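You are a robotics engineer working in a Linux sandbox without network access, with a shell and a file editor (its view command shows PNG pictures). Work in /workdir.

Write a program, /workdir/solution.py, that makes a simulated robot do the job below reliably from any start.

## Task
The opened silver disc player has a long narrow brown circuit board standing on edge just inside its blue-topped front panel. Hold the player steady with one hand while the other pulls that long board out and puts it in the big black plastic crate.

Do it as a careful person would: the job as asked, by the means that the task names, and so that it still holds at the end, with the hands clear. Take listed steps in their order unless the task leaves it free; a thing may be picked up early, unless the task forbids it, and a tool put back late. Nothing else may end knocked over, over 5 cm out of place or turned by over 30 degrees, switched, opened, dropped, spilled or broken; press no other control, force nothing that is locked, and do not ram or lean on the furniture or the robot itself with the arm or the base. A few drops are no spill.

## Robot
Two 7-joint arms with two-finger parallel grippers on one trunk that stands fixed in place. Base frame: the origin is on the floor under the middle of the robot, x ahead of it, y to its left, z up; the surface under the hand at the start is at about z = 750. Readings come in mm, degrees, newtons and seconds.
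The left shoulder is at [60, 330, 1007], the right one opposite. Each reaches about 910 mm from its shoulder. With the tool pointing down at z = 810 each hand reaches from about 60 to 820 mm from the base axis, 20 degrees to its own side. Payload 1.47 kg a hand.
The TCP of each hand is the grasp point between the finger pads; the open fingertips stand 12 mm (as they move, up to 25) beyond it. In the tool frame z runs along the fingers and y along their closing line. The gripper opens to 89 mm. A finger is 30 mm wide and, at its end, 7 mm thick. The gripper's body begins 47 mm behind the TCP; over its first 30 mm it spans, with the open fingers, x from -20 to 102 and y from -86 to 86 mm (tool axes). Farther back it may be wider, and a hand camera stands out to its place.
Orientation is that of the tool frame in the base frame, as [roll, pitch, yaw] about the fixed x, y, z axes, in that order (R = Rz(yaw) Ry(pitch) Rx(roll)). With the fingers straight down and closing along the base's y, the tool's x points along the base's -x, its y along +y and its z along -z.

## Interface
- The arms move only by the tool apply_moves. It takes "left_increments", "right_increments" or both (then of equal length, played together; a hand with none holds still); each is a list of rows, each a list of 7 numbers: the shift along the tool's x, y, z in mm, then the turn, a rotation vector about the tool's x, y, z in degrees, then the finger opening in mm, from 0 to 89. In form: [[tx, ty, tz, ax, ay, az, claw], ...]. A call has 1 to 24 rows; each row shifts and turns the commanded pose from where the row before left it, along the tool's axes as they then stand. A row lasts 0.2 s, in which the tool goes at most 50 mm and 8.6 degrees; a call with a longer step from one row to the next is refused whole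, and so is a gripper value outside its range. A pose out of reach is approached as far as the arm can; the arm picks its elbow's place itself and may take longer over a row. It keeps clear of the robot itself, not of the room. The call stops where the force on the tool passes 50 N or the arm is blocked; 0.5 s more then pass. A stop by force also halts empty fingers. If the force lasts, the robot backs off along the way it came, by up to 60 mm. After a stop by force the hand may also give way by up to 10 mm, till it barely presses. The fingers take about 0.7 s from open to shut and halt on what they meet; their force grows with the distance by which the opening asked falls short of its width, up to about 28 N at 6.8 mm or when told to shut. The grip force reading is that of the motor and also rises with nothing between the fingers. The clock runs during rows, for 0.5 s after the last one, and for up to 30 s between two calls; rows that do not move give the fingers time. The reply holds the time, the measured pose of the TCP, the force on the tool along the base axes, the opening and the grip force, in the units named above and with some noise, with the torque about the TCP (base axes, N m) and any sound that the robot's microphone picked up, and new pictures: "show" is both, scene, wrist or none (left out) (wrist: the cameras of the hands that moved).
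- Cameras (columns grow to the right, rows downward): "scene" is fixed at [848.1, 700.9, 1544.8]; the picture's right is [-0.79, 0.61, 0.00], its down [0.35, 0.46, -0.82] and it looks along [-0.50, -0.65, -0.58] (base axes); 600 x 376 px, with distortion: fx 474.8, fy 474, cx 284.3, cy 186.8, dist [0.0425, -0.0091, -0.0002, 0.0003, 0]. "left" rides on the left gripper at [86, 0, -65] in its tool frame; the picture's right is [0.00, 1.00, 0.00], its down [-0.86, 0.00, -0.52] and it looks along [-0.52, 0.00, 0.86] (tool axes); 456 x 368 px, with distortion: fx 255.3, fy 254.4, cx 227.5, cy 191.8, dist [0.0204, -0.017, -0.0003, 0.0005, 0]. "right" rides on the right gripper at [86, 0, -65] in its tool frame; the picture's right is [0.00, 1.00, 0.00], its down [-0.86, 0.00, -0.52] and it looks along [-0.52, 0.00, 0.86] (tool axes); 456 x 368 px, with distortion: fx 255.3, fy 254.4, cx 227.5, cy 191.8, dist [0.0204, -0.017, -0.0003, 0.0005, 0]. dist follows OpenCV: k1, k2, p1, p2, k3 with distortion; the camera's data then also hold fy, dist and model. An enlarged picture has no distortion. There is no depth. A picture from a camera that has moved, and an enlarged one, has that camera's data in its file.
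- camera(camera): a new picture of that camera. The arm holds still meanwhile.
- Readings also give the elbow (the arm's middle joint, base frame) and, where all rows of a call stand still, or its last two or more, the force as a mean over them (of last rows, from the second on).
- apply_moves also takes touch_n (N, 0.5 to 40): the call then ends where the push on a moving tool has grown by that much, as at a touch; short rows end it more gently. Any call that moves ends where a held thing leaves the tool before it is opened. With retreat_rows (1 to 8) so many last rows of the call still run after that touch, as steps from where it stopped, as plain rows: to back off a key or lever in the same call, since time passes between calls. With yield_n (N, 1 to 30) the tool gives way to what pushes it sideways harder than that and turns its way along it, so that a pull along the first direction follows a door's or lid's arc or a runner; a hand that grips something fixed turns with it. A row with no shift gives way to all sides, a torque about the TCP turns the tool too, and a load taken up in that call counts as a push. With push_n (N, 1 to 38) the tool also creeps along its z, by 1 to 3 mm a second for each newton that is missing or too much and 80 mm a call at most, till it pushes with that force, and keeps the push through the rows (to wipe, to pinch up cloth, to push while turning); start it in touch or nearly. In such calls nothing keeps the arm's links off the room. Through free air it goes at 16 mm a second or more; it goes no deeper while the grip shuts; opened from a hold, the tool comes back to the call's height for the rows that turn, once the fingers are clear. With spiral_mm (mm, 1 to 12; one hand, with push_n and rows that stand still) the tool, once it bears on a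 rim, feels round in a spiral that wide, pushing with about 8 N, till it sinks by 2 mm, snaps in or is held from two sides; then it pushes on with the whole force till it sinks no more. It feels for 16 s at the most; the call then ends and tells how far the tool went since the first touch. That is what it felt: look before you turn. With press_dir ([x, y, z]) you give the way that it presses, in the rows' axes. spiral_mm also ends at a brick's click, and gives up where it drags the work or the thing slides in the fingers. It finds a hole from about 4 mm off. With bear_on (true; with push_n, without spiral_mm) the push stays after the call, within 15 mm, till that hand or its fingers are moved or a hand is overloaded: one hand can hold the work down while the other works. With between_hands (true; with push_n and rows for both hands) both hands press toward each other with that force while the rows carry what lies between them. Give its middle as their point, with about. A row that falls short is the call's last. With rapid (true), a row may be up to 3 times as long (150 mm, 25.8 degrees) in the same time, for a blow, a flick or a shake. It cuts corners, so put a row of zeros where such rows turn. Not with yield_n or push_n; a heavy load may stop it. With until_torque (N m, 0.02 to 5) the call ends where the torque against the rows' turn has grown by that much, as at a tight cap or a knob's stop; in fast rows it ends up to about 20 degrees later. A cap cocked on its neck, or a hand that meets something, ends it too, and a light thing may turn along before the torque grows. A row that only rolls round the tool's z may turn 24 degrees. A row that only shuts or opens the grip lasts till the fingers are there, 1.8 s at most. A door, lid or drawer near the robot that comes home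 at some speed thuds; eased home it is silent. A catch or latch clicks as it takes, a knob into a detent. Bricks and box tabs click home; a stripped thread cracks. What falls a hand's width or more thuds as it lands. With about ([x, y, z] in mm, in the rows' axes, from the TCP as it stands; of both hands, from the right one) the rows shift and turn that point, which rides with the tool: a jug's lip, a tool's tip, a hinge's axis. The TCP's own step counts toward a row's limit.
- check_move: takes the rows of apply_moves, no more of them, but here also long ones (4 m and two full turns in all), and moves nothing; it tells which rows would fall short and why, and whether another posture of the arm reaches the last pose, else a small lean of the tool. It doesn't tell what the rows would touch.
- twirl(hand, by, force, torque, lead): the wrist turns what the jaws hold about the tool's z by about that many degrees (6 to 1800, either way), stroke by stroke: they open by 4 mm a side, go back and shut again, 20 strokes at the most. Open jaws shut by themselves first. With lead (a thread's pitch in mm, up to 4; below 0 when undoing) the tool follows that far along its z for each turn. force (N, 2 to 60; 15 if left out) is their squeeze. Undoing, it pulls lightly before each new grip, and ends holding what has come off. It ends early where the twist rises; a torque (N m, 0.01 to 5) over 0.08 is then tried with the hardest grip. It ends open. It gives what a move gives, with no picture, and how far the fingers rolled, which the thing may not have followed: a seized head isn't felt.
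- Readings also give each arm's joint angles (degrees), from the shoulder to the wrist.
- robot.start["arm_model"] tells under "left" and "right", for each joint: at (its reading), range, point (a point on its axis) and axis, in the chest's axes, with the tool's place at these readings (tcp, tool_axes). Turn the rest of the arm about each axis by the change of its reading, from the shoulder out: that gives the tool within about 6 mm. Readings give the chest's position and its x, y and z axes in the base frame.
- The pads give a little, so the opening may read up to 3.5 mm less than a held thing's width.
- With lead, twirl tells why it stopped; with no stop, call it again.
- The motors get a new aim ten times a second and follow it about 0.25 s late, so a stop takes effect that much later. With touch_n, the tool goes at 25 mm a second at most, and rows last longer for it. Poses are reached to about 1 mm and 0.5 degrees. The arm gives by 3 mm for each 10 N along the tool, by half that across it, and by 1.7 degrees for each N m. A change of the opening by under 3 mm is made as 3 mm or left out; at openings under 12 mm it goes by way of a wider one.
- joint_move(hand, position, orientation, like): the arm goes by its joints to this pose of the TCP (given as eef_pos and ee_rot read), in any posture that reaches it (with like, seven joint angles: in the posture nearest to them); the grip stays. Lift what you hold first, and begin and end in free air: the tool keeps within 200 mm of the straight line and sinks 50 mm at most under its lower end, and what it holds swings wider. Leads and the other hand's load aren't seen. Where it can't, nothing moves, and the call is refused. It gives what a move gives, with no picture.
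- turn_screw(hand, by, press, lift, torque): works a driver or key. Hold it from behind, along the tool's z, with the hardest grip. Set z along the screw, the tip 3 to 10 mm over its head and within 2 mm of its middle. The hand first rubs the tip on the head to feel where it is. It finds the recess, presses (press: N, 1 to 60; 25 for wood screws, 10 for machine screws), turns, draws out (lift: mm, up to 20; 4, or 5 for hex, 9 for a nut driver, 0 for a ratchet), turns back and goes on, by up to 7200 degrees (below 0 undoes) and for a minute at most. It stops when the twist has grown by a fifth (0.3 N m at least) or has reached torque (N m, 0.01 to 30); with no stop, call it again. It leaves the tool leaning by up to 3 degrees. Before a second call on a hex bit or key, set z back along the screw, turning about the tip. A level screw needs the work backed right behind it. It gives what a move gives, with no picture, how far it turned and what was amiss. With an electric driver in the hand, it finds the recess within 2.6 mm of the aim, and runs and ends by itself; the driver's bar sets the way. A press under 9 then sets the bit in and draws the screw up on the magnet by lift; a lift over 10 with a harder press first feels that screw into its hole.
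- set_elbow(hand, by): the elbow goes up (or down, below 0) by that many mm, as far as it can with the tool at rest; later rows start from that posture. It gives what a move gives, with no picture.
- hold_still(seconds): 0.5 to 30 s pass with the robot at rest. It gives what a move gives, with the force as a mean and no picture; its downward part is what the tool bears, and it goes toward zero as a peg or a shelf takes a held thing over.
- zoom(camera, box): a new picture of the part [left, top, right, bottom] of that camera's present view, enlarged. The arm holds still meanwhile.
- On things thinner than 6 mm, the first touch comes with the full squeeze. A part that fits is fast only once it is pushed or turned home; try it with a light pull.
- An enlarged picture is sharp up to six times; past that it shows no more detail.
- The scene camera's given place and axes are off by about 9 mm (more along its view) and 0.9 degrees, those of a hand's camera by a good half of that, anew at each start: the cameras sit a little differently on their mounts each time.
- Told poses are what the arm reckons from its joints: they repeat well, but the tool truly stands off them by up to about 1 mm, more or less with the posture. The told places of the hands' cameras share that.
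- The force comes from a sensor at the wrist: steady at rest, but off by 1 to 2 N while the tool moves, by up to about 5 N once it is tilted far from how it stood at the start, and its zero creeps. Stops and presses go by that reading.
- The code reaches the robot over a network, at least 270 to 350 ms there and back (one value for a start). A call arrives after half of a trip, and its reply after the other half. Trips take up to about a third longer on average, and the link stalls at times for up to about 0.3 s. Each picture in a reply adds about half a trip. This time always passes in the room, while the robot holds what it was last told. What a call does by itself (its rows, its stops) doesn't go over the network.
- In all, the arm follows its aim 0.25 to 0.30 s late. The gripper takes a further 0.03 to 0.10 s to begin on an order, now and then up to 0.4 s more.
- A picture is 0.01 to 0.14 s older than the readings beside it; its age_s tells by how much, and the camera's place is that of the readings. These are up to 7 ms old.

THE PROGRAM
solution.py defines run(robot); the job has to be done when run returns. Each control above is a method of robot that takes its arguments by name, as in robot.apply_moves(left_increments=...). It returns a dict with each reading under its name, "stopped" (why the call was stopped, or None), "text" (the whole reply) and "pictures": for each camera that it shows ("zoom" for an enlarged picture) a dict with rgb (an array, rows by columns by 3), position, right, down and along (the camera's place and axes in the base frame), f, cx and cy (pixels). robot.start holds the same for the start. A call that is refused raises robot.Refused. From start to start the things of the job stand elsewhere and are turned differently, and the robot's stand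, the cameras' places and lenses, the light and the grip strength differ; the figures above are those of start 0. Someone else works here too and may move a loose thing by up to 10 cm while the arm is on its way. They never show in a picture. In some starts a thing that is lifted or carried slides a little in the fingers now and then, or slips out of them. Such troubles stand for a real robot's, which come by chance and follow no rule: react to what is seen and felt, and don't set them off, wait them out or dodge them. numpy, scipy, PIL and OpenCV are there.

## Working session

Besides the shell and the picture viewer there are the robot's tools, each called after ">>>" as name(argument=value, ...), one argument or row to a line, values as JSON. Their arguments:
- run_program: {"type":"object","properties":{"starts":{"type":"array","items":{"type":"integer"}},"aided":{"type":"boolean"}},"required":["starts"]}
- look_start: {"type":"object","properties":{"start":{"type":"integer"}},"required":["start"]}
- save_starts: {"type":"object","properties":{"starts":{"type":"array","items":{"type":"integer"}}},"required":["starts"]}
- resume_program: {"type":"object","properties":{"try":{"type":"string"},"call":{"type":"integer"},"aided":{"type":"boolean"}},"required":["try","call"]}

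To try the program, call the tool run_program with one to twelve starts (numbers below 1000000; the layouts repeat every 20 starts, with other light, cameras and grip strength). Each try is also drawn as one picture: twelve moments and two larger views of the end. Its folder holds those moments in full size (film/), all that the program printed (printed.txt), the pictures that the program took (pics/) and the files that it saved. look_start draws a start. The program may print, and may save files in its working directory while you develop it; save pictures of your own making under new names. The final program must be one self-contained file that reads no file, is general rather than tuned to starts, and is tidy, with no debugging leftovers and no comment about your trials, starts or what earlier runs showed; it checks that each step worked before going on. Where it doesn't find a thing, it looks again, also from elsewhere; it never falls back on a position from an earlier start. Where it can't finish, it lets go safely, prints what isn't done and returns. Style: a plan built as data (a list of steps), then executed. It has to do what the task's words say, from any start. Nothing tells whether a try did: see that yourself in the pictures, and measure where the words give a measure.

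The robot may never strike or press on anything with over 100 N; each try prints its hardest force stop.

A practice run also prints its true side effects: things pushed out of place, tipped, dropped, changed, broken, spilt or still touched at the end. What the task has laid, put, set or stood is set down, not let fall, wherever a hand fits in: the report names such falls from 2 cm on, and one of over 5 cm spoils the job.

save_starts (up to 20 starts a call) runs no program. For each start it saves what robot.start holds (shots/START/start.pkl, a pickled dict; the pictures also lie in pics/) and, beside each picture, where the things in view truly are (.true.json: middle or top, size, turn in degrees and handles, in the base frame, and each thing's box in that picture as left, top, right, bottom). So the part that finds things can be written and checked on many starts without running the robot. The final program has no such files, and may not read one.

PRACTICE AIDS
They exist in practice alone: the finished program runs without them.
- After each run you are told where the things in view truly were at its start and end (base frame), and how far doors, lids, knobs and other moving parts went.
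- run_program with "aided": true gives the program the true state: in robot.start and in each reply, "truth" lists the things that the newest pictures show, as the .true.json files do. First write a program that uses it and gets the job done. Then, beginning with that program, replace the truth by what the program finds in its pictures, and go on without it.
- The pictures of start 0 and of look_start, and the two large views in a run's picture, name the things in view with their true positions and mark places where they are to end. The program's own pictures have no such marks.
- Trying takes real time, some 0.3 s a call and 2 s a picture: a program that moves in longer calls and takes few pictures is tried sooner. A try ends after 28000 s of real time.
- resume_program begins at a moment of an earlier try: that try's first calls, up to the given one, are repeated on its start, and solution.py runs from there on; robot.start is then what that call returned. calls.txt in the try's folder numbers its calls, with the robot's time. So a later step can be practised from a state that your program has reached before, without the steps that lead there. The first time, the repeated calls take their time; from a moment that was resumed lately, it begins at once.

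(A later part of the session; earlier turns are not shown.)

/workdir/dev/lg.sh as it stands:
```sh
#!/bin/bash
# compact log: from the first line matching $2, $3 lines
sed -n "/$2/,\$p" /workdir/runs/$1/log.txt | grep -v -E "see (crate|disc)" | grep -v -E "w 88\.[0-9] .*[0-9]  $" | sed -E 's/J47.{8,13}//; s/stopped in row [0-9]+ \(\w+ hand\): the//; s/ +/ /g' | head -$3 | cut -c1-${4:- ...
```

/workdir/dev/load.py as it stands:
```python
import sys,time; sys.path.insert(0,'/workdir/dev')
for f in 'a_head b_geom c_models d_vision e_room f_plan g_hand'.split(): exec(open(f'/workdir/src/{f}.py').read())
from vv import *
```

```bash
cd /workdir && cat src/d_vision.py; ls runs | tail -30; cat dev/fb.py dev/t8.py
```

```text
# ---------------------------------------------------------------- seeing

def colour_cues(rgb):
    """Maps from 0 to 1: how blue, ochre, green, light, dark or like a white wire a pixel is."""
    smooth = cv2.GaussianBlur(rgb, (0, 0), 0.8)
    neutral = np.median(smooth.reshape(-1, 3), axis=0) + 1
    r, g, b = np.moveaxis(smooth * neutral.mean() / neutral, 2, 0)
    total = r + g + b + 15
    light = np.clip(0.6 + np.log(total / (3 * neutral.mean() + 15)), 0, 1)
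    ridge = cv2.morphologyEx(np.log(b + 10), cv2.MORPH_TOPHAT, np.ones((9, 9)))
    cues = {
        "blue": ((b - np.maximum(r, g)) / total - 0.02) / 0.05 * (smooth.min(axis=2) < 205),
        "ochre": ((np.minimum(r, g) - b) / total - 0.02) / 0.09,
        "green": ((g - np.maximum(r, b)) / total - 0.02) / 0.07,
        "light": light,
        "dark": 1 - light,
        "wire": cv2.dilate(ridge, np.ones((3, 3))),
    }
    return {name: np.clip(cue, 0, 1).astype(np.float32) for name, cue in cues.items()}


def read(image, pixels):
    """The image's values at an array of (column, row) places."""
    flat = pixels.reshape(pixels.shape[0], -1, 2).astype(np.float32)
    values = cv2.remap(image, flat, None, cv2.INTER_LINEAR, borderMode=cv2.BORDER_REPLICATE)
    return values.reshape(pixels.shape[:-1] + image.shape[2:])


class Mount:
    """How far a camera sits off its told place (shift and turn), and how sure that is."""

    def __init__(self, shift, angle):
        self.error = np.zeros(6)
        self.weight = np.diag(1 / np.repeat([shift, angle], 3) ** 2)


class View:
    """One picture together with the camera that took it."""

    def __init__(self, picture, mount):
        self.rgb = np.asarray(picture["rgb"], np.float32)
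        self.cues = colour_cues(self.rgb)
        self.mount = mount
        self.told = Pose(picture["position"],
                         np.column_stack([picture[k] for k in ("right", "down", "along")]))
        self.focal = np.array([picture["f"], picture.get("fy", picture["f"])])
        self.centre = np.array([picture["cx"], picture["cy"]])
        self.dist = picture.get("dist", [0.0] * 5)

    def camera(self, error=None):
        return self.told @ Pose(np.zeros(3), np.eye(3)).nudged(
            self.mount.error if error is None else error)

    def project(self, points, error=None):
        q = self.camera(error).inverse()(points)
        x, y = np.moveaxis(np.clip(q[..., :2] / np.maximum(q[..., 2:], 1.0), -2, 2), -1, 0)
        k1, k2, p1, p2, k3 = self.dist
        r2 = np.minimum(x * x + y * y, 2.0)
        radial = 1 + r2 * (k1 + r2 * (k2 + r2 * k3))
        u = x * radial + 2 * p1 * x * y + p2 * (r2 + 2 * x * x)
        v = y * radial + 2 * p2 * x * y + p1 * (r2 + 2 * y * y)
        return np.stack([u, v], axis=-1) * self.focal + self.centre

    def shows(self, pixels, margin=3):
        size = np.array(self.rgb.shape[1::-1])
        return np.all((pixels >= margin) & (pixels < size - margin), axis=-1)

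    def contrast(self, cue, plane):
        """The cue on a grid of points, less its mean in their neighbourhood; 0 out of sight."""
        pixels = self.project(plane)
        seen = self.shows(pixels).astype(np.float32)
        values = read(self.cues[cue], pixels) * seen
        around = cv2.blur(values, (31, 31)) / np.maximum(cv2.blur(seen, (31, 31)), 1e-3)
        return (values - around) * seen


def corners(face, grow=0.0):
    (x0, x1), (y0, y1) = np.add([face.x, face.y], [-grow, grow])
    return np.array([[x0, y0, face.z], [x1, y0, face.z], [x1, y1, face.z], [x0, y1, face.z]])


def stencil(faces, yaw, cell):
    """A kernel that gives the faces' mean less the mean of a band round them."""
    half = int(max(np.hypot(*corners(f).T[:2]).max() for f in faces) / cell) + 5
    masks = np.zeros((2, 2 * half + 1, 2 * half + 1), np.uint8)
    for (mask, grow), face in itertools.product(zip(masks, (0, 9)), faces):
        shape = (corners(face, grow - cell / 2) @ turn(Z, yaw).T)[:, :2] / cell + half
        cv2.fillConvexPoly(mask, np.int32(shape * 16), 255, cv2.LINE_AA, 4)
    inside, band = masks[0], cv2.subtract(masks[1], masks[0])
    return np.float32(inside / inside.sum() - band / band.sum())


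def search(views, model, height=TABLE, near=None, cell=4.0):
    """The place and yaw at that height where the model suits the pictures best."""
    low, high = ((0, -750), (950, 750)) if near is None else (near.p[:2] - 380, near.p[:2] + 380)
    gx, gy = np.meshgrid(*(np.arange(a, b, cell) for a, b in zip(low, high)))
    layers = []
    for (cue, z), faces in itertools.groupby(model.faces, lambda f: (f.cue, f.z)):
        plane = np.stack([gx, gy, np.full_like(gx, height + z)], axis=-1)
        layers.append((list(faces), sum(view.contrast(cue, plane) for view in views)))
    if near is None:
        yaws, allowed = np.arange(0, model.period, 3), True
    else:
        yaws = near.yaw + np.arange(-39, 40, 3)
        allowed = np.hypot(gx - near.p[0], gy - near.p[1]) < 150
    best = (-np.inf, None)
    for yaw in yaws:
        score = allowed * sum(
            cv2.filter2D(values, -1, stencil(faces, yaw, cell), borderType=cv2.BORDER_CONSTANT)
            for faces, values in layers)
        at = np.unravel_index(np.argmax(score), score.shape)
        if score[at] > best[0]:
            best = (score[at], Pose([gx[at], gy[at], height], turn(Z, yaw)))
    return best[1]


def outline(model):
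    """Points along the faces' edges, with the edges' directions, the ways out and the cues."""
    rows = []
    for face in model.faces:
        for a, b in zip(corners(face), np.roll(corners(face), -1, axis=0)):
            length, along = np.linalg.norm(b - a), unit(b - a)
            count = 0 if length < 15 else max(2, int(length / 13))
            rows += [(a + (b - a) * (i + 0.5) / count, along, np.cross(along, Z), face.cue)
                     for i in range(count)]
    return [np.array(column) for column in zip(*rows)]


def find_edges(view, model, pose, error, reach):
    """Seeks each outline point's edge within reach (mm). Gives the points that have one,
    the pixels where it lies, its normals in the picture, and the picture's scale there."""
    points, along, out, cues = outline(model)
    pixels, ahead, outside = (view.project(pose(points + d), error) for d in (0, along, out))
    tangent = ahead - pixels
    scale = np.linalg.norm(tangent, axis=1)
    normal = unit(tangent[:, ::-1] * [1, -1])
    normal *= np.sign(np.sum(normal * (outside - pixels), axis=1))[:, None]
    limit = np.clip(reach * scale, 2.5, 26)[:, None]
    steps = np.arange(-int(limit.max()) - 4, int(limit.max()) + 4.1, 0.5)
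    grid = (pixels[:, None, None] + steps[:, None, None] * normal[:, None, None]
            + np.linspace(-3.5, 3.5, 7)[:, None] * tangent[:, None, None])
    slope = np.linalg.norm(np.gradient(read(view.rgb, grid).mean(axis=2), axis=1), axis=2)
    cue = np.zeros_like(slope)
    for name in set(cues):
        cue[cues == name] = read(view.cues[name], grid[cues == name]).mean(axis=2)
    fall = (np.roll(cue, 5, axis=1) - np.roll(cue, -5, axis=1)) * (np.abs(steps) <= limit)
    best = np.argmax(np.sqrt(slope) * fall, axis=1)
    offset = steps[best]
    for _ in range(3):
        weight = slope ** 2 * np.exp(-0.5 * (steps - offset[:, None]) ** 2) + 1e-9
        offset = weight @ steps / weight.sum(axis=1)
    found = pixels + offset[:, None] * normal
    least = np.where(np.isin(cues, ("light", "dark")), 0.06, 0.3)
    good = (fall[np.arange(len(best)), best] > least) & view.shows(found) & view.shows(pixels)
    return points[good], found[good], normal[good], scale[good]


def fit(views, model, pose, learn=False):
    """Fits the model's pose, and the mount of the one camera that took the views, to the edges.
    Gives the pose and the number of edge points that agree with it in each view."""
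    mount, start, error = views[0].mount, pose, views[0].mount.error.copy()
    size = 12 + 3 * len(views)
    prior = np.zeros((size, size))
    prior[:6, :6], prior[6:12, 6:12] = np.diag(model.freedom ** -2), mount.weight
    prior[12:, 12:] = np.diag(np.repeat([0.6] * (len(views) - 1) + [0.1], 3) ** -2.0)
    wobble = np.zeros((len(views), 3))
    for reach in (14, 14, 9, 5, 3, 2):
        edges = [find_edges(v, model, pose.shifted(w), error, reach) for v, w in zip(views, wobble)]
        for _ in range(4):
            turned = rotation_vector(pose.R @ start.R.T)
            system, agree = prior.copy(), []
            pull = -prior @ np.r_[pose.p - start.p, turned, error - mount.error, wobble.ravel()]
            for i, (view, (points, found, normal, scale)) in enumerate(zip(views, edges)):
                def miss(step):
                    placed = pose.nudged(step[:6]).shifted(wobble[i])(points)
                    pixels = view.project(placed, error + step[6:])
                    return np.sum((pixels - found) * normal, axis=1) / np.hypot(0.45, 0.4 * scale)
                now = miss(np.zeros(12))
                slopes = np.zeros((len(now), size))
                slopes[:, :12] = np.array([miss(d) - now for d in np.eye(12) * 0.01]).T / 0.01
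                slopes[:, 12 + 3 * i:15 + 3 * i] = slopes[:, :3]
                weighted = slopes.T / (1 + (now / (0.5 * reach)) ** 2) ** 2
                system += weighted @ slopes
                pull -= weighted @ now
                agree.append(int(np.sum(np.abs(now) < 1.5)))
            step = np.linalg.solve(system, pull)
            pose, error = pose.nudged(step[:6]), error + step[6:12]
            wobble += step[12:].reshape(-1, 3)
    if learn:
        mount.error, mount.weight = error, np.linalg.inv(np.linalg.inv(system)[6:12, 6:12])
    return pose, agree



def best_fit(views, model, guesses):
    """Of the fits that start at the guesses, the one that most edge points agree with."""
    return max((fit(views, model, guess) for guess in guesses), key=lambda found: sum(found[1]))


class Standing:
    """A thing that stands on the table, followed from picture to picture."""

    def __init__(self, model):
        self.model, self.pose, self.views = model, None, []

    def follow(self, view, learn=False):
        """Takes in a new picture and tells whether it shows the thing. Earlier pictures of the
        same camera help, unless the thing has been moved since."""
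        guesses = [search([view], self.model, near=self.pose)]
        if self.pose is not None:
            guesses.insert(0, on_table(self.pose))
        pose, (agree,) = best_fit([view], self.model, guesses)
        if agree < self.model.proof:
            return False
        if self.pose is None or np.any(np.greater(pose.gap(self.pose), (15, 2))):
            self.views = []
        self.views.append(view)
        views = [earlier for earlier in self.views if earlier.mount is view.mount]
        self.pose, _ = fit(views[-4:], self.model, on_table(pose), learn)
        return True


def find_board(views, slot):
    """The pose of the board wherever it stands or lies, or None if it is not to be seen."""
    guesses = [slot] + [search(views, BOARD, TABLE + height) for height in (15, 55, 110, 170)]
    pose, agree = best_fit(views, BOARD, guesses)
    if sorted(agree)[-2] < BOARD.proof:
        return None

    def wire_shown(way_round):
        return sum(read(view.cues["wire"], view.project(way_round(LOOP))).mean() for view in views)

    return max((pose.turned(Y, a).turned(Z, b) for a in (0, 180) for b in (0, 180)), key=wire_shown)
011_start24
012_start23
013_start14
013_start15
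013_start17
013_start18
013_start25
013_start26
013_start27
013_start28
014_start14
014_start25
014_start28
015_start14
016_start14
017_start18
018_start18
019_start0
019_start2
020_start0
020_start1
020_start14
020_start18
021_start0
022_start2
022_start3
022_start4
022_start5
022_start6
022_start7
exec(open('/workdir/dev/load.py').read())
np.set_printoptions(precision=1,suppress=True,linewidth=200)
def load(f):
    d=pickle.load(open(f,'rb')); m=Mount(4,.4); m.error,m.weight=d['err'],d['w']
    vs=[View(dict(rgb=r,position=p,right=R[:,0],down=R[:,1],along=R[:,2],f=fo[0],fy=fo[1],cx=c[0],cy=c[1],dist=di),m) for r,p,R,fo,c,di in d['views']]
    return vs,Pose(*d['slot']),d['found'] and Pose(*d['found'])
def draw(v,b,tag=''):
    im=gam(v.rgb,.7)
    if b:
        for u in v.project(b(outline(BOARD)[0])): cv2.circle(im,tuple(np.int32(u+.5)),0,(255,0,0),-1)
        for u in v.project(b(LOOP[::2])): cv2.circle(im,tuple(np.int32(u+.5)),0,(0,80,255),-1)
    cv2.putText(im,tag,(3,12),0,.45,(255,255,0)); return im[30:310,30:426]
def sheet(ims,n=4):
    while len(ims)%n: ims.append(ims[0]*0)
    cv2.imwrite('/workdir/dev/m.png',np.vstack([np.hstack(ims[i:i+n]) for i in range(0,len(ims),n)])[...,::-1])
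if __name__=='__main__':
    ims=[]
    for a in sys.argv[1:]:
        r,n,k=a.split(':'); vs,slot,b=load(f'/workdir/runs/{r}/fb{n}.pkl')
        ims+=[draw(vs[int(i)],b,a) for i in k]
    sheet(ims)
exec(open('dev/load.py').read())
np.set_printoptions(precision=1,suppress=True,linewidth=200)
st=pickle.load(open('shots/0/start.pkl','rb'))
H={n:Hand(None,n,st) for n in('left','right')}
def stretch(h,pose):
    x,y,z=pose.backed(247).inverse()(h.shoulder); return round(np.hypot(np.hypot(x,y)-76,z))
def show(tag,h,b,P,C):
    t=time.time(); g=choose_grip(h,b,P,C)
    if g is None: print(tag,h.name,None,round(time.time()-t,1)); return
    g,r=g; r=Route(*(C@p for p in r)); q=P.inverse()@g.pose; tilt=np.degrees(np.arccos(-q.R[2,2])); z=q.R[:,2]; x=q.R[:,0]*np.sign(q.R[0,0])
    cor=q.p+25*z-15*x; o=cor-z*(57-cor[2])/-z[2]; s0=(o-[-86,-153,57])@turn(Z,-36)
    up=way_up(h,g.pose,g.in_hand); ev=np.vstack([g.in_hand(BOARD_SHAPE),fingers(g.opening),HAND_BODY])
    L=r.down@g.in_hand
    print(tag,h.name,f'm{g.merit:.0f} tilt{tilt:.0f} yaw{q.yaw:.0f} s0,n{s0[:2]} ztip{cor[2]+750:.0f} op{g.opening:.0f} room{clearance(g.pose(fingers(g.opening)),(P,PLAYER_BOXES),(b,SLAB_BOXES)):.1f} st{stretch(h,g.pose)} tw{h.twist(g.pose):.0f} in',[round(np.hypot(*(u.p-g.pose.p)[:2])) for u in up],
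      '| over',r.over.p-C.p,'down',r.down.p-C.p,f'yaw{r.down.yaw:.0f} tw{h.twist(r.down):.0f} st{stretch(h,r.over)} lean{np.degrees(np.arcsin(L.R[2,2])):.0f}',[round(clearance(p(ev),(C,CRATE_BOXES))) for p in r],round(time.time()-t,1))
if __name__=='__main__':
  for c in((434,288),(384,188),(384,238)):
    P=Pose([*c,750],turn(Z,124)); C=Pose([c[0]+16,c[1]-420.5,750],np.eye(3))
    for n in H:
        show(str(c),H[n],P@SLOT,P,C); hp=choose_hold(H[n],P); print('   hold',None if hp is None else (hp.p,round(H[n].twist(hp)),stretch(H[n],hp)))
  for tag,b in(('46',Pose([-72.7,-.7,16.7],turn(Y,90-46))),('64',Pose([-68.3,-7.6,20.7],turn(Z,1.5)@turn(Y,90-64))),('top',Pose([-91,5,57],turn(Z,10))),('table',Pose([-170,5,1],turn(Z,10)))):
    show(tag,H['right'],P@b,P,C)
```

```bash
cd /workdir && for s in 2 3; do echo == $s; ls runs/022_start$s; cat runs/022_start$s/printed.txt; done; dev/lg.sh 022_start2 "^see that" 60 170
```

```text
== 2
calls.txt
fb1.pkl
fb2.pkl
fb3.pkl
fb4.pkl
fb5.pkl
fb6.pkl
film
film.png
log.txt
pics
printed.txt
solution.py
dropped at 226 [ 525.7  242.6 1032.8]
Could not carry the board: forced.
Could not see that the board lies in the crate: the board is not in the crate.
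Could not grip the board: the right hand did not get where it was sent.
Could not see that the board lies in the crate: the board is not in the crate.
Could not grip the board: the right hand did not get where it was sent.
Could not see that the board lies in the crate: the board is not in the crate.
Could not grip the board: the right hand did not get where it was sent.
Could not see that the board lies in the crate: the board is not in the crate.
Could not grip the board: the right hand did not get where it was sent.
Could not see that the board lies in the crate: the board is not in the crate.
Could not grip the board: the right hand did not get where it was sent.
Could not see that the board lies in the crate: the board is not in the crate.
Not done: grip the board; pull the board out; clear the way to the crate; carry the board; set the board down in the crate; see that the board lies in the crate; let go and move clear
== 3
calls.txt
fb1.pkl
fb2.pkl
fb3.pkl
film
film.png
log.txt
pics
printed.txt
solution.py
dropped at 321 [ 545.9  119.2 1032.5]
Could not carry the board: forced.
Could not see that the board lies in the crate: the board is not in the crate.
Could not grip the board: stopped in row 2 (right hand): the force on the tool passed its limit at 50 N (the readings are from after the stop); the commanded pose is now the measured one.
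Could not see that the board lies in the crate: the board is not in the crate.
Could not grip the board: stopped in row 3 (right hand): the force on the tool passed its limit at 60 N (the readings are from after the stop); the commanded pose is now the measured one.
Could not see that the board lies in the crate: the board is not in the crate.
Could not set the board down in the crate: something is in the way at the crate's rim.
Could not set the board down in the crate: something is in the way at the crate's rim.
Could not set the board down in the crate: something is in the way at the crate's rim.
Could not set the board down in the crate: something is in the way at the crate's rim.
Could not set the board down in the crate: something is in the way at the crate's rim.
Could not set the board down in the crate: something is in the way at the crate's rim.
Not done: carry the board; set the board down in the crate; see that the board lies in the crate; let go and move clear
see that the board lies in the crate
 85.6 r 2 [ 526.7 242.8 1032.9] [179.9 -24.7 88. ] F [-0.3 -0.2 -0.1] w 13.9 
 board [370.4 201.2 788.6] in player [-22.1 31.5 38.3] x [0.87, 0.43, -0.24] y [-0.41, 0.9, 0.12] [49, 43, 47]
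 !! Setback('the board is not in the crate')
 TRUE [372.0, 207.0, 799.0] 124.0 75 est [369.9 207.1 798. ] 76
grip the board
 !! Setback('the right hand did not get where it was sent')
 grip 324.0 [368.3 204.6 802.6] 52.0
see that the board lies in the crate
 board [370.3 200.7 788.8] in player [-22.5 31.8 38.6] x [0.87, 0.43, -0.23] y [-0.41, 0.9, 0.12] [47, 47, 49]
 !! Setback('the board is not in the crate')
 TRUE [371.0, 207.0, 799.0] 124.0 75 est [369.9 206.5 798.3] 76
grip the board
 !! Setback('the right hand did not get where it was sent')
 grip 324.0 [368.3 204. 802.9] 52.0
see that the board lies in the crate
 board [370.4 201. 788.4] in player [-22.3 31.6 38.1] x [0.87, 0.43, -0.23] y [-0.41, 0.9, 0.12] [48, 46, 50]
 !! Setback('the board is not in the crate')
 TRUE [371.0, 207.0, 799.0] 124.0 75 est [369.9 206.8 797.8] 77
grip the board
 !! Setback('the right hand did not get where it was sent')
 grip 324.0 [368.4 204.3 802.4] 52.0
see that the board lies in the crate
 board [369.9 200.4 788.8] in player [-22.5 32.3 38.5] x [0.87, 0.43, -0.24] y [-0.42, 0.9, 0.12] [47, 48, 49]
 !! Setback('the board is not in the crate')
 TRUE [371.0, 207.0, 799.0] 124.0 75 est [369.4 206.2 798.2] 76
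grip the board
 !! Setback('the right hand did not get where it was sent')
 grip 324.0 [367.9 203.7 802.8] 52.0
see that the board lies in the crate
 board [369.9 200.8 788.7] in player [-22.2 32.1 38.5] x [0.87, 0.43, -0.24] y [-0.41, 0.9, 0.12] [49, 46, 50]
 !! Setback('the board is not in the crate')
 TRUE [371.0, 207.0, 799.0] 124.0 75 est [369.4 206.6 798.2] 76
grip the board
 !! Setback('the right hand did not get where it was sent')
 grip 324.0 [367.9 204.1 802.8] 52.0
see that the board lies in the crate
 board [369.7 200.5 788.7] in player [-22.3 32.5 38.5] x [0.87, 0.43, -0.24] y [-0.42, 0.9, 0.12] [47, 47, 49]
 !! Setback('the board is not in the crate')
 TRUE [371.0, 207.0, 799.0] 124.0 75 est [369.2 206.3 798.2] 76
 183.2 l 2 [429.8 390.7 789.9] [-179.9 -0.1 -146. ] F [-0.2 0. 0. ] w 19.9 
 184.9 l 4 [430.3 391.2 815.3] [-179.8 0. -146. ] F [-0.2 0.1 0. ] w 19.9 
 187.1 l 3 [430.8 389.9 879.5] [-179.8 0. -146. ] F [-0.2 -0.1 0.3] w 19.9 
```

```bash
cd /workdir && sed -n '/^see that/,$p' runs/022_start2/log.txt | head -16 | cut -c1-190; echo; sed -n '/^see that/,$p' runs/022_start3/log.txt | grep -v "see crate\|see disc" | head -64 | cut -c1-200
```

```text
see that the board lies in the crate
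    85.6 r 2  [ 526.7  242.8 1032.9] [179.9 -24.7  88. ] F [-0.3 -0.2 -0.1] w 13.9 J47 51.2 -43.1  
    87.6 r 6  [ 416.4  110.5 1016.3] [179.7 -28.1 124.1] F [-0.5 -0.1  0.1] w 88.8 J47 96.8 -90.8  
    89.8 r 4  [ 356.8  201.5 1003.8] [-179.9   -2.8  123.8] F [-0.2  0.3 -0.3] w 88.8 J47 76.0 -59.2  
    93.4 r 12  [ 442.5  172.8 1011.4] [-179.8   -9.    44.3] F [-0.2 -0.1 -0.4] w 88.8 J47 80.2 10.2  
   board [370.4 201.2 788.6] in player [-22.1  31.5  38.3] x [0.87, 0.43, -0.24] y [-0.41, 0.9, 0.12] [49, 43, 47]
   see crate False (array([ 402.2, -181.1,  750.2]), 1.1) 4 
  !! Setback('the board is not in the crate')
   TRUE  [372.0, 207.0, 799.0] 124.0 75 est [369.9 207.1 798. ] 76
grip the board
   100.1 r 7  [358.7 217.2 992.7] [167.4   5.4  56.7] F [-0.3  0.2 -0.6] w 88.8 J47 55.4 10.4  
  !! Setback('the right hand did not get where it was sent')
   grip 324.0 [368.3 204.6 802.6] 52.0
see that the board lies in the crate
   103.7 r 14  [ 385.8  179.1 1017.4] [179.7 -28.2 124.1] F [-0.6 -0.1  0.1] w 88.8 J47 90.5 -82.5  
   106.6 r 4  [ 326.6  266.4 1004.6] [-179.9   -3.1  124. ] F [-0.1  0.  -0.1] w 88.8 J47 57.4 -54.7  

see that the board lies in the crate
    88.6 r 2  [ 546.6  118.6 1032.4] [179.9 -25.2  85.4] F [ 0.2 -0.3  0.1] w 14.0 J47 81.9 -56.3  
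    90.7 r 6  [ 432.5   -6.8 1017.1] [179.8 -28.2 123.5] F [ 0.7 -0.3  0.4] w 88.9 J47 108.1 -104.5  
    92.9 r 4  [ 371.9   82.9 1003.9] [-179.9   -3.   123.9] F [-0.1  0.  -0.2] w 88.9 J47 102.2 -71.8  
    96.7 r 12  [ 458.    56.1 1012.1] [-179.9   -8.8   43.8] F [ 0.1 -0.1  0.3] w 88.9 J47 102.0 1.2  
   board [430.3  14.7 751. ] in player [-168.8   57.5    0.9] x [0.99, -0.12, -0.01] y [0.12, 0.99, 0.0] [52, 52, 52]
  !! Setback('the board is not in the crate')
   TRUE  [434.0, 17.0, 763.0] 98.0 90 est [433.   17.3 761.5] 89
grip the board
   104.1 r 11  [565.4  28.2 892.9] [179.7 -24.9  81.2] F [ 0.3 -0.5 -0.2] w 88.9 J47 105.1 -69.7  
   107.9 r 3  [569.7  59.6 826. ] [-179.8  -25.    81. ] F [ 0.2 -0.1 -0.2] w 31.7 J47 101.6 -70.2  
   110.6 r 2 {'touch_n': 4} [573.6  78.3 785.4] [-179.9  -25.    81. ] F [-0.1 -0.1  0.1] w 31.7 J47 98.1 -70.2  
   112.0 r 12 {'yield_n': 1} [576.5  78.8 795.2] [179.5 -25.7  83.6] F [ 0.  -1.5  4.9] w 10.4 J47 97.4 -72.4 stopped in row 2 (right hand): the force on the tool passed its limit at 50 
  !! Setback('stopped in row 2 (right hand): the force on the tool passed its limit at 50 N (the readings are from after the stop); the commanded pose is now the measured one')
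   grip 123.16241289466052 [573.1  78.4 785. ] 31.83758710533948
see that the board lies in the crate
   114.5 r 2  [576.8  79.  795.5] [179.3 -25.8  83.6] F [ 0.1 -0.2  0.1] w 31.2 J47 97.6 -72.5  
   116.1 r 4  [573.7  68.5 813.3] [179.6 -25.4  82.2] F [-0.2  0.2 -0.1] w 31.2 J47 100.0 -70.9  
   118.8 r 9  [574.1  68.  989.2] [179.6 -25.4  82.2] F [ 0.2  0.2 -0.3] w 31.2 J47 90.7 -59.9  
   120.8 r 6  [ 444.5   -7.9 1016.5] [179.7 -28.2 124. ] F [ 0.2 -0.1  0.4] w 88.9 J47 105.7 -104.8  
   123.0 r 4  [ 385.1   82.9 1005.8] [-180.    -2.8  123.5] F [ 0.5  0.  -0.2] w 88.9 J47 100.1 -71.3  
   126.7 r 12  [ 470.7   53.9 1010.7] [-179.8   -8.8   44.1] F [ 0.3 -0.1  0.2] w 88.9 J47 100.2 0.3  
   board [424.9  27.2 751.1] in player [-155.3   55.1    1. ] x [0.98, -0.21, -0.01] y [0.21, 0.98, 0.0] [52, 43, 51]
  !! Setback('the board is not in the crate')
   TRUE  [429.0, 29.0, 763.0] 90.0 90 est [427.8  29.5 761.6] 89
grip the board
   139.3 r 28  [562.1  28.8 898.6] [-179.7   23.9 -104.3] F [1.6 1.2 7.9] w 88.9 J47 106.3 114.8  
   143.5 r 3  [566.6  39.2 894. ] [-177.6   21.4 -104.8] F [0.4 0.3 0.3] w 31.7 J47 104.3 120.6 stopped in row 3 (right hand): the force on the tool passed its limit at 60 
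  !! Setback('stopped in row 3 (right hand): the force on the tool passed its limit at 60 N (the readings are from after the stop); the commanded pose is now the measured one')
   grip 105.16926179982136 [572.9  77.6 785.3] 31.830738200178644
see that the board lies in the crate
   145.1 r 4  [563.5  28.6 917.8] [-177.8   22.7 -104.5] F [0.5 0.  0.1] w 31.7 J47 106.0 119.0  
   146.6 r 3  [563.7  29.2 990.2] [-177.7   22.7 -104.5] F [ 0.  -0.2 -0.1] w 31.7 J47 100.0 124.0  
   155.9 r 38  [ 439.7    5.3 1017.8] [180.  -27.8 124. ] F [0.2 0.  0.3] w 88.4 J47 104.9 -103.4  
   158.2 r 4  [ 379.7   95.4 1004.5] [179.9  -3.1 123.6] F [ 0.4 -0.1  0. ] w 88.4 J47 98.8 -70.8  
   162.0 r 12  [ 464.5   66.6 1010.9] [180.   -8.8  43.8] F [ 0.1  0.  -0.1] w 88.4 J47 99.1 1.7  
   board [425.   27.1 751. ] in player [-155.5   55.1    0.9] x [0.98, -0.21, -0.01] y [0.21, 0.98, 0.0] [52, 43, 50]
  !! Setback('the board is not in the crate')
   TRUE  [429.0, 29.0, 763.0] 90.0 90 est [427.9  29.4 761.5] 89
grip the board
   169.4 r 9  [569.4  38.6 899.9] [179.9 -15.2  76. ] F [ 0.2 -0.3  0.1] w 88.4 J47 96.7 -49.6  
   173.0 r 3  [573.1  56.8 825.9] [-179.9  -14.8   75.4] F [ 0.  -0.2  0.3] w 21.3 J47 95.9 -48.6  
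   175.7 r 2 {'touch_n': 4} [576.1  67.9 782.8] [-179.9  -14.8   75.9] F [ 0.2 -0.2  0.1] w 21.3 J47 93.7 -48.9  
   179.1 r 12 {'yield_n': 1} [577.   66.6 782.7] [178.6 -15.   81.6] F [ 0.5 -0.9 -0.2] w 9.1 J47 94.1 -54.0  
   grip 104.58312509610931 [576.6  68.3 783.2] 20.947056111159895
pull the board out
   180.8 r 4  [577.4  65.9 788.4] [178.3 -15.1  81.8] F [ 0.5 -1.1 -0.9] w 9.1 J47 94.4 -54.1  
   182.4 r 4  [577.   66.3 794.2] [178.3 -15.1  82.1] F [ 0.8 -1.5 -0.8] w 9.1 J47 94.3 -54.1  
   185.3 r 10  [577.8  67.  861.5] [178.4 -14.7  82.1] F [ 0.7 -2.  -0.9] w 9.9 J47 91.8 -52.2  
clear the way to the crate
carry the board
   187.9 r 9  [ 578.2   66.2 1035.8] [178.9 -14.9  81. ] F [ 0.4  0.  -0.4] w 5.2 J47 73.5 -47.4  
   190.8 r 10  [ 533.  -161.8 1037.5] [-171.8  -25.2   78.2] F [-0.6  2.6  1. ] w 5.7 J47 106.0 -80.4  
set the board down in the crate
   193.6 r 1  [ 533.9 -159.3 1021.9] [-172.1  -24.4   78.9] F [0.9 1.9 2.7] w 5.2 J47 107.3 -81.0  
   197.3 r 5 {'touch_n': 4} [ 533.4 -160.   964.6] [-172.5  -24.5   79.5] F [ 0.2 -0.1  2.3] w 4.7 J47 113.8 -85.3 stopped in row 3 (right hand): the force on the tool changed by as much as  
  !! Setback("something is in the way at the crate's rim")
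carry the board
   199.4 r 6  [ 532.8 -159.3 1034.9] [-173.2  -24.1   80.2] F [ 0.1 -0.1 -0.3] w 4.7 J47 106.2 -80.9  
   200.4 r 1  [ 532.2 -159.1 1036.6] [-172.2  -24.4   79.3] F [ 0.2 -0.1 -0.4] w 4.7 J47 105.7 -80.4  
set the board down in the crate
   203.2 r 1  [ 533.8 -161.1 1020.8] [-172.5  -24.9   77.2] F [ 0.5 -0.1 -0.7] w 4.7 J47 109.0 -80.2  
   206.8 r 5 {'touch_n': 4} [ 532.4 -159.5  961.5] [-171.7  -24.7   77. ] F [0.2 0.3 1. ] w 4.7 J47 114.8 -83.8 stopped in row 3 (right hand): the force on the tool changed by as much as  
  !! Setback("something is in the way at the crate's rim")
```

View /workdir/runs/022_start3/film.png

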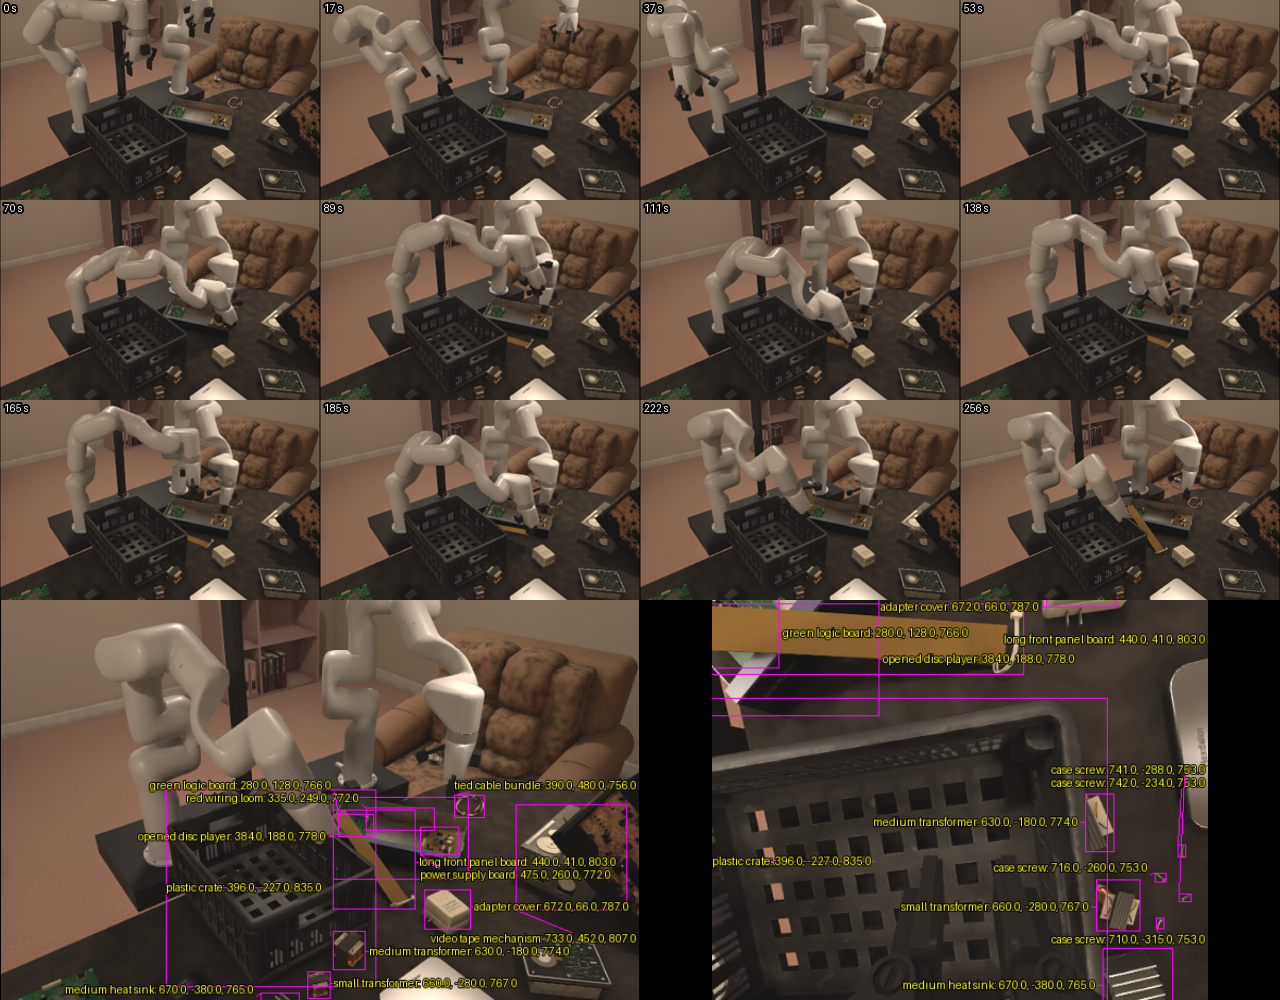

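```bash
cd /workdir && dev/lg.sh 022_start5 "^grip the" 130 135 | grep -v "^see that\|^clear the\|^grip the\|not in the crate"
```

```text
 67.0 r 3 [557.1 208.5 851.9] [-179.8 -25.1 88.2] F [ 0.2 -0.3 0.3] w 13.7 
 69.7 r 2 {'touch_n': 4} [557.6 227.2 809.3] [179.8 -24.9 88.4] F [ 0.2 0.3 -0.4] w 13.7 
 73.2 r 12 {'yield_n': 1} [558.2 227.1 809.9] [179.6 -24.9 88.4] F [ 0.9 -0.3 -0.2] w 4.8 
 grip 95.76442485047362 [558. 227.3 810.4] 14.0
pull the board out
 74.9 r 4 [557.8 226.2 811.2] [179.5 -24.7 88.4] F [ 1.4 -0.3 -9.1] w 4.8 
 76.6 r 4 [559. 227. 822.7] [179.6 -25. 88.4] F [-0.1 0.2 -0.3] w 4.8 ['heard: pop']
 79.0 r 9 [555.3 230.3 861.2] [179.7 -24.9 88.4] F [ 0.3 -0.2 -0.2] w 0.0 topped in row 6 (right hand): the held thing left the tool; t
 !! Slipped('the board has slipped out of the fingers')
 80.6 r 2 [555.2 230.3 860.9] [179.7 -24.9 88.4] F [ 0.1 -0.5 0. ] w 14.0 
 82.2 r 4 [554.4 219.3 883.8] [179.7 -24.9 88.3] F [0.1 0.1 0.8] w 14.0 
 84.3 r 6 [555. 220.1 989.3] [179.7 -24.8 88.4] F [ 0.1 -0.3 -0.3] w 14.0 
 board [425.5 131.5 767.1] in player [-69.8 -4.1 17.2] x [0.73, 0.0, -0.69] y [0.0, 1.0, 0.0] [44, 43, 44]
 TRUE [426.0, 141.0, 775.0] 124.0 46 est [424. 140. 774.1] 47
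 103.8 r 4 [555.5 216.8 850.2] [-179.9 -15.1 88.2] F [ 0.5 -0.2 0. ] w 20.4 
 106.5 r 2 {'touch_n': 4} [555.6 228.5 807.9] [179.7 -14.9 88.4] F [ 0.2 -0.6 0. ] w 20.4 
 110.1 r 12 {'yield_n': 1} [553.5 231. 813. ] [180. -14.7 88.7] F [ 0.4 -0.4 0.3] w 4.5 
 grip 55.50958629785407 [555.8 228.9 807.7] 19.950084623739258
pull the board out
 111.8 r 4 [554. 231.2 819.1] [180. -14.7 88.7] F [ 0.4 -0.2 -1.1] w 4.5 
 113.5 r 4 [554.4 231.5 825.3] [179.9 -14.7 88.7] F [-0.2 -0.6 -0.2] w 4.5 
 115.6 r 10 [549.1 230.7 870.6] [179.9 -14.5 88.7] F [0.3 0.2 0.6] w 0.0 topped in row 7 (right hand): the held thing left the tool; th
 !! Slipped('the board has slipped out of the fingers')
 117.1 r 2 [549.1 230.4 870.7] [180. -14.4 88.6] F [ 0.2 -0.3 0.2] w 19.9 
 118.8 r 4 [549.2 225. 895.8] [180. -14.5 88.6] F [ 0.5 -0.5 0.2] w 19.9 
 121.1 r 6 [531.6 204.4 989. ] [180. -14.4 88.6] F [ 0.3 -0.5 0. ] w 19.9 
 board [421.8 132.5 768.9] in player [-66.9 -1.3 18.9] x [0.91, 0.0, -0.42] y [-0.02, 1.0, -0.04] [43, 37, 47]
 TRUE [424.0, 140.0, 779.0] 130.0 66 est [421.3 138.6 778.1] 65
 141.8 r 3 [550.4 208.5 851.2] [179.7 -25. 89.7] F [ 0.1 -0.5 -0.1] w 26.9 
 144.7 r 2 {'touch_n': 4} [550.7 226.9 810.2] [179.8 -24.9 89.7] F [ 0.1 -0.4 0.2] w 26.9 
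 148.4 r 12 {'yield_n': 1} [551.2 227.1 814.2] [-178.9 -25. 89. ] F [-0.2 0.1 1.4] w 4.8 ['heard: pop']
 grip 108.50861775510748 [550.6 227.6 809.9] 26.846844814101928
pull the board out
 150.9 r 4 [551.5 227. 819.3] [-179. -25. 89.] F [0.7 0.4 0. ] w 4.8 
 152.6 r 4 [551. 226.8 825.3] [-179. -25. 89.1] F [-0.4 0. -0.6] w 4.8 
 155.6 r 10 [550.1 229. 892.6] [-179.2 -25. 89.2] F [ 0.3 -0.2 -0.1] w 3.9 
carry the board
 158.1 r 6 [548.7 226.5 997.9] [-179.1 -25. 89.1] F [ 0.2 -0.2 -0.3] w 0.0 topped in row 6 (right hand): the held thing left the tool; 
 !! Slipped('the board has slipped out of the fingers')
 159.5 r 2 [548.6 226.5 997.7] [-179. -25. 89.1] F [ 0.2 -0.3 -0.2] w 26.9 
 board [450.6 152.1 768.2] in player [-67. -36.2 18.3] x [1.0, -0.01, -0.05] y [0.01, 1.0, -0.06] [38, 50, 41]
 TRUE [454.0, 154.0, 780.0] -146.0 90 est [452.1 154.9 778.9] 87
 179.1 r 3 [583.5 210.4 855.9] [179.8 -25. 88. ] F [ 0.5 -0.1 0.5] w 30.5 
 181.8 r 2 {'touch_n': 4} [583.8 229.2 812.2] [179.9 -25. 88. ] F [ 0.3 -0.5 0.7] w 30.5 
 185.3 r 12 {'yield_n': 1} [585. 226.8 814.9] [178. -21.5 95.2] F [ 1.1 -1.8 3. ] w 10.4 
 !! Setback('the fingers did not get the board')
 grip 123.36948702777943 [583.9 229.5 813.8] 30.678093407710435
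 187.1 r 2 [585.2 227. 813.7] [177.8 -21.9 94.3] F [ 0. -0.4 0. ] w 30.0 
 188.9 r 4 [585.1 217.7 836.9] [177.8 -21.9 94.3] F [ 0.5 -0.3 0. ] w 30.0 
 191.8 r 9 [571. 202.7 990.5] [177.9 -21.9 94.3] F [-0.2 -0.2 0.5] w 30.0 
 board [436.8 169.1 769.1] in player [-45.2 -34.4 19.2] x [0.99, -0.16, -0.01] y [0.16, 0.99, -0.06] [51, 46, 50]
 TRUE [442.0, 171.0, 781.0] -146.0 91 est [439. 171.3 779.8] 90
 212.0 r 3 [578.6 207.8 853.9] [179.9 -24.9 79.3] F [ 0.1 -0.4 0. ] w 31.6 
 214.7 r 2 {'touch_n': 4} [580.3 228.5 812.2] [179.9 -24.9 79.3] F [-0.2 -0.3 0.3] w 31.6 
 218.2 r 12 {'yield_n': 1} [586.6 226. 821.5] [179.7 -26.7 87.2] F [ 1.4 -0.5 2.4] w 9.2 
 grip 123.09975126058066 [580.9 227.8 811.9] 31.90024873941934
pull the board out
 219.9 r 4 [586.5 226.4 826.1] [179.9 -26.7 87. ] F [1.9 0.2 0.8] w 7.3 
 221.7 r 4 [585.4 226.7 830.5] [179.9 -26.4 87. ] F [ 1. 1. -2.3] w 6.7 
 223.4 r 4 [585.9 226.7 837. ] [179.9 -26.4 86.9] F [-0.9 2.2 -4.7] w 5.9 
 225.1 r 4 [585.7 227.7 842.9] [180. -26.5 86.8] F [-0.5 1.9 -3.6] w 5.6 
 227.6 r 4 [585.4 227.2 849. ] [179.9 -26.4 86.6] F [-0.2 -0.8 0.2] w 4.8 
 230.1 r 8 [586.1 225.1 901.4] [179.7 -26.9 87.1] F [-0.1 -0.5 -0.3] w 4.5 
carry the board
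 232.8 r 9 [ 569.9 209. 1035.9] [179.8 -27. 86.9] F [0. 0.3 0. ] w 3.6 
 236.1 r 15 [ 545.3 -79.1 1024.6] [176.1 -16.2 79.9] F [-0.2 0.1 0.5] w 0.0 held thing left the tool; the commanded 
 !! Slipped('the board has slipped out of the fingers')
 237.8 r 2 [ 545.1 -78.8 1024.4] [176.1 -16.2 79.9] F [-0.1 -0.1 0.1] w 31.9 
 board [417.8 37. 795.9] in player [-143.6 55.8 46. ] x [0.51, -0.84, 0.17] y [0.81, 0.54, 0.24] [35, 33, 40]
 TRUE [427.0, 33.0, 804.0] -57.0 100 est [423. 33.9 805.3] 100
 261.1 r 3 [428.8 22.4 853.6] [-169.7 14.3 -22.3] F [-0.1 -0.7 0.1] w 51.5 
 263.8 r 2 {'touch_n': 4} [421.3 33.1 809.7] [-169.7 14.3 -21.8] F [ 0.1 -0.6 -0.2] w 51.5 
 267.3 r 12 {'yield_n': 1} [420.8 33.2 809.6] [-169.7 14.3 -21.8] F [-0.4 -0.6 -0.1] w 37.5 
 grip 324.0 [421.5 33.3 809.9] 52.0
pull the board out
 269.0 r 4 [420.9 33.2 815.7] [-169.7 14.2 -21.8] F [-0.2 0. -0.5] w 37.5 
 270.8 r 4 [420.7 33.9 821.9] [-169.7 14.2 -21.8] F [ 0. 0.1 -0.5] w 37.5 
 273.7 r 10 [422.2 31.4 888.1] [-169.7 14.2 -21.8] F [-0.3 -0.1 -0.2] w 37.5 
carry the board
 276.6 r 9 [ 422.7 31.1 1033.4] [-169.7 14.3 -21.8] F [-0.4 0. -0.3] w 37.5 
 279.7 r 11 [ 392.6 -230.7 992.4] [-169.6 0. -31.1] F [ 0. 0. -0.7] w 37.5 
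set the board down in the crate
 282.6 r 1 [ 394.6 -230.9 978.8] [-169.6 0. -31.1] F [ 0. -0.5 -0.2] w 37.5 
 287.4 r 3 {'touch_n': 4} [ 393.5 -231.5 881.8] [-169.6 0. -31.1] F [-0.2 0. -0.2] w 37.5 
 292.3 r 4 {'touch_n': 2.5} [ 394.5 -231.4 790.3] [-169.7 0. -31.1] F [-0.6 -0.4 1.6] w 37.5 topped in row 3 (right hand): the force on
 294.2 r 2 [ 393.7 -230.7 790. ] [-169.6 0. -31.1] F [-0.2 0.2 0.1] w 61.6 
 295.9 r 4 [ 391.6 -234.7 814.9] [-169.6 0. -31.1] F [-0.3 -0.1 0.2] w 61.6 
 298.6 r 9 [ 390.6 -235. 989.3] [-169.6 0. -31.2] F [0.1 0. 0.2] w 61.6 
 board [ 397.7 -230.2 764.5] in player [-353.9 222.1 13.5] x [0.42, -0.91, -0.02] y [0.91, 0.42, 0.0] [52, 52, 49]
 TRUE [401.0, -232.0, 775.0] 82.0 90 est [ 401.3 -231. 775. ] 89
let go and move clear
 316.9 l 2 [427.7 341. 791.8] [ 179.8 0.1 -146.4] F [ 0.4 0.2 -0.2] w 19.9 
 318.6 l 4 [428.1 341.3 816.4] [ 179.8 0.2 -146.5] F [ 0.5 0.3 -0.4] w 19.9 
 320.1 l 3 [427.7 341.2 880.4] [ 179.8 0.2 -146.4] F [ 0. 0.3 -0.2] w 19.9 
 323.8 l 14 [ 350.4 519.7 1119.3] [179.9 0.1 -45.1] F [ 0.2 0.2 -0.2] w 19.9 
```

```bash
cd /workdir && for d in runs/0*; do if grep -q "left the tool" $d/log.txt $d/printed.txt 2>/dev/null; then echo "$d: $(cat $d/log.txt $d/printed.txt 2>/dev/null | grep -c 'left the tool')"; fi; done; ls runs | wc -l; ls runs | tr '\n' ' '; for s in 4 6 7; do echo == $s; grep "TRUE\|   grip \| board \[" runs/022_start$s/log.txt | cut -c1-140 | head -8; done
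```

```text
runs/009_start15: 2
runs/009_start17: 2
runs/010_start14: 1
runs/010_start17: 1
runs/011_start18: 1
runs/013_start14: 1
runs/013_start18: 1
runs/013_start25: 1
runs/014_start25: 1
runs/020_start1: 1
runs/020_start14: 1
runs/022_start5: 4
runs/022_start7: 1
62
002_start0 003_start0 004_start8 005_start2 006_start0 006_start1 006_start3 006_start4 006_start5 006_start6 006_start7 006_start9 007_start4 008_start21 009_start10 009_start11 009_start12 009_start13 009_start14 009_start15 009_start16 009_start17 010_start14 010_start15 010_start17 010_start18 010_start19 010_start22 010_start23 010_start24 011_start17 011_start18 011_start24 012_start23 013_start14 013_start15 013_start17 013_start18 013_start25 013_start26 013_start27 013_start28 014_start14 014_start25 014_start28 015_start14 016_start14 017_start18 018_start18 019_start0 019_start2 020_start0 020_start1 020_start14 020_start18 021_start0 022_start2 022_start3 022_start4 022_start5 022_start6 022_start7 == 4
   grip 95.7503704997619 [558.1 278.3 811. ] 14.0
   board [424.4 167.8 777.5] in player [-82.    5.2  27. ] x [0.37, -0.04, -0.93] y [0.0, 1.0, -0.04] [49, 48, 46]
   TRUE  [423.0, 179.0, 782.0] 125.0 17 est [421.5 178.1 780.6] 22
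   grip 121.209557658459 [550.3 273.1 811.8] 16.9864528916587
   board [ 368.1 -227.8  763.6] in player [-378.   273.4   13.4] x [0.99, -0.16, -0.01] y [0.16, 0.99, -0.0] [52, 51, 51]
   TRUE  [374.0, -227.0, 774.0] 94.0 90 est [ 370.8 -225.3  774.1] 89
== 6
   grip 95.75825239569829 [558.4 279.2 810.1] 14.0
   board [393.1 181.6 789.4] in player [-52.8  24.1  39.8] x [1.0, 0.02, -0.04] y [-0.02, 1.0, 0.01] [44, 49, 50]
   TRUE  [398.0, 184.0, 800.0] 34.0 90 est [395.2 184.9 799.8] 88
   grip 313.9817659725787 [392.6 182.3 804.2] 52.0
   board [393.9 182.5 789.1] in player [-52.8  23.2  39.4] x [1.0, 0.02, -0.05] y [-0.02, 1.0, 0.02] [52, 50, 49]
   TRUE  [398.0, 184.0, 800.0] 34.0 90 est [396.  185.8 799.5] 87
   grip 312.33540973451727 [393.2 182.9 803.6] 52.0
   board [393.8 182.1 789. ] in player [-53.1  23.1  39. ] x [1.0, 0.03, -0.05] y [-0.02, 1.0, 0.02] [52, 51, 49]
== 7
   grip 95.77046384245756 [559.  225.3 810.7] 14.0
   board [427.  131.  767.1] in player [-70.4  -5.4  17. ] x [0.73, 0.0, -0.69] y [0.0, 1.0, 0.01] [44, 44, 44]
   TRUE  [427.0, 140.0, 775.0] 124.0 46 est [425.6 139.6 774.1] 47
   grip 61.989622925754446 [557.8 228.  806.6] 20.525596522501587
   board [ 404.3 -241.1  763.9] in player [-367.3  220.1   13.8] x [0.98, -0.21, -0.01] y [0.21, 0.98, 0.0] [52, 52, 52]
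   TRUE  [410.0, -239.0, 775.0] 127.0 90 est [ 407.2 -238.9  774.4] 90
```

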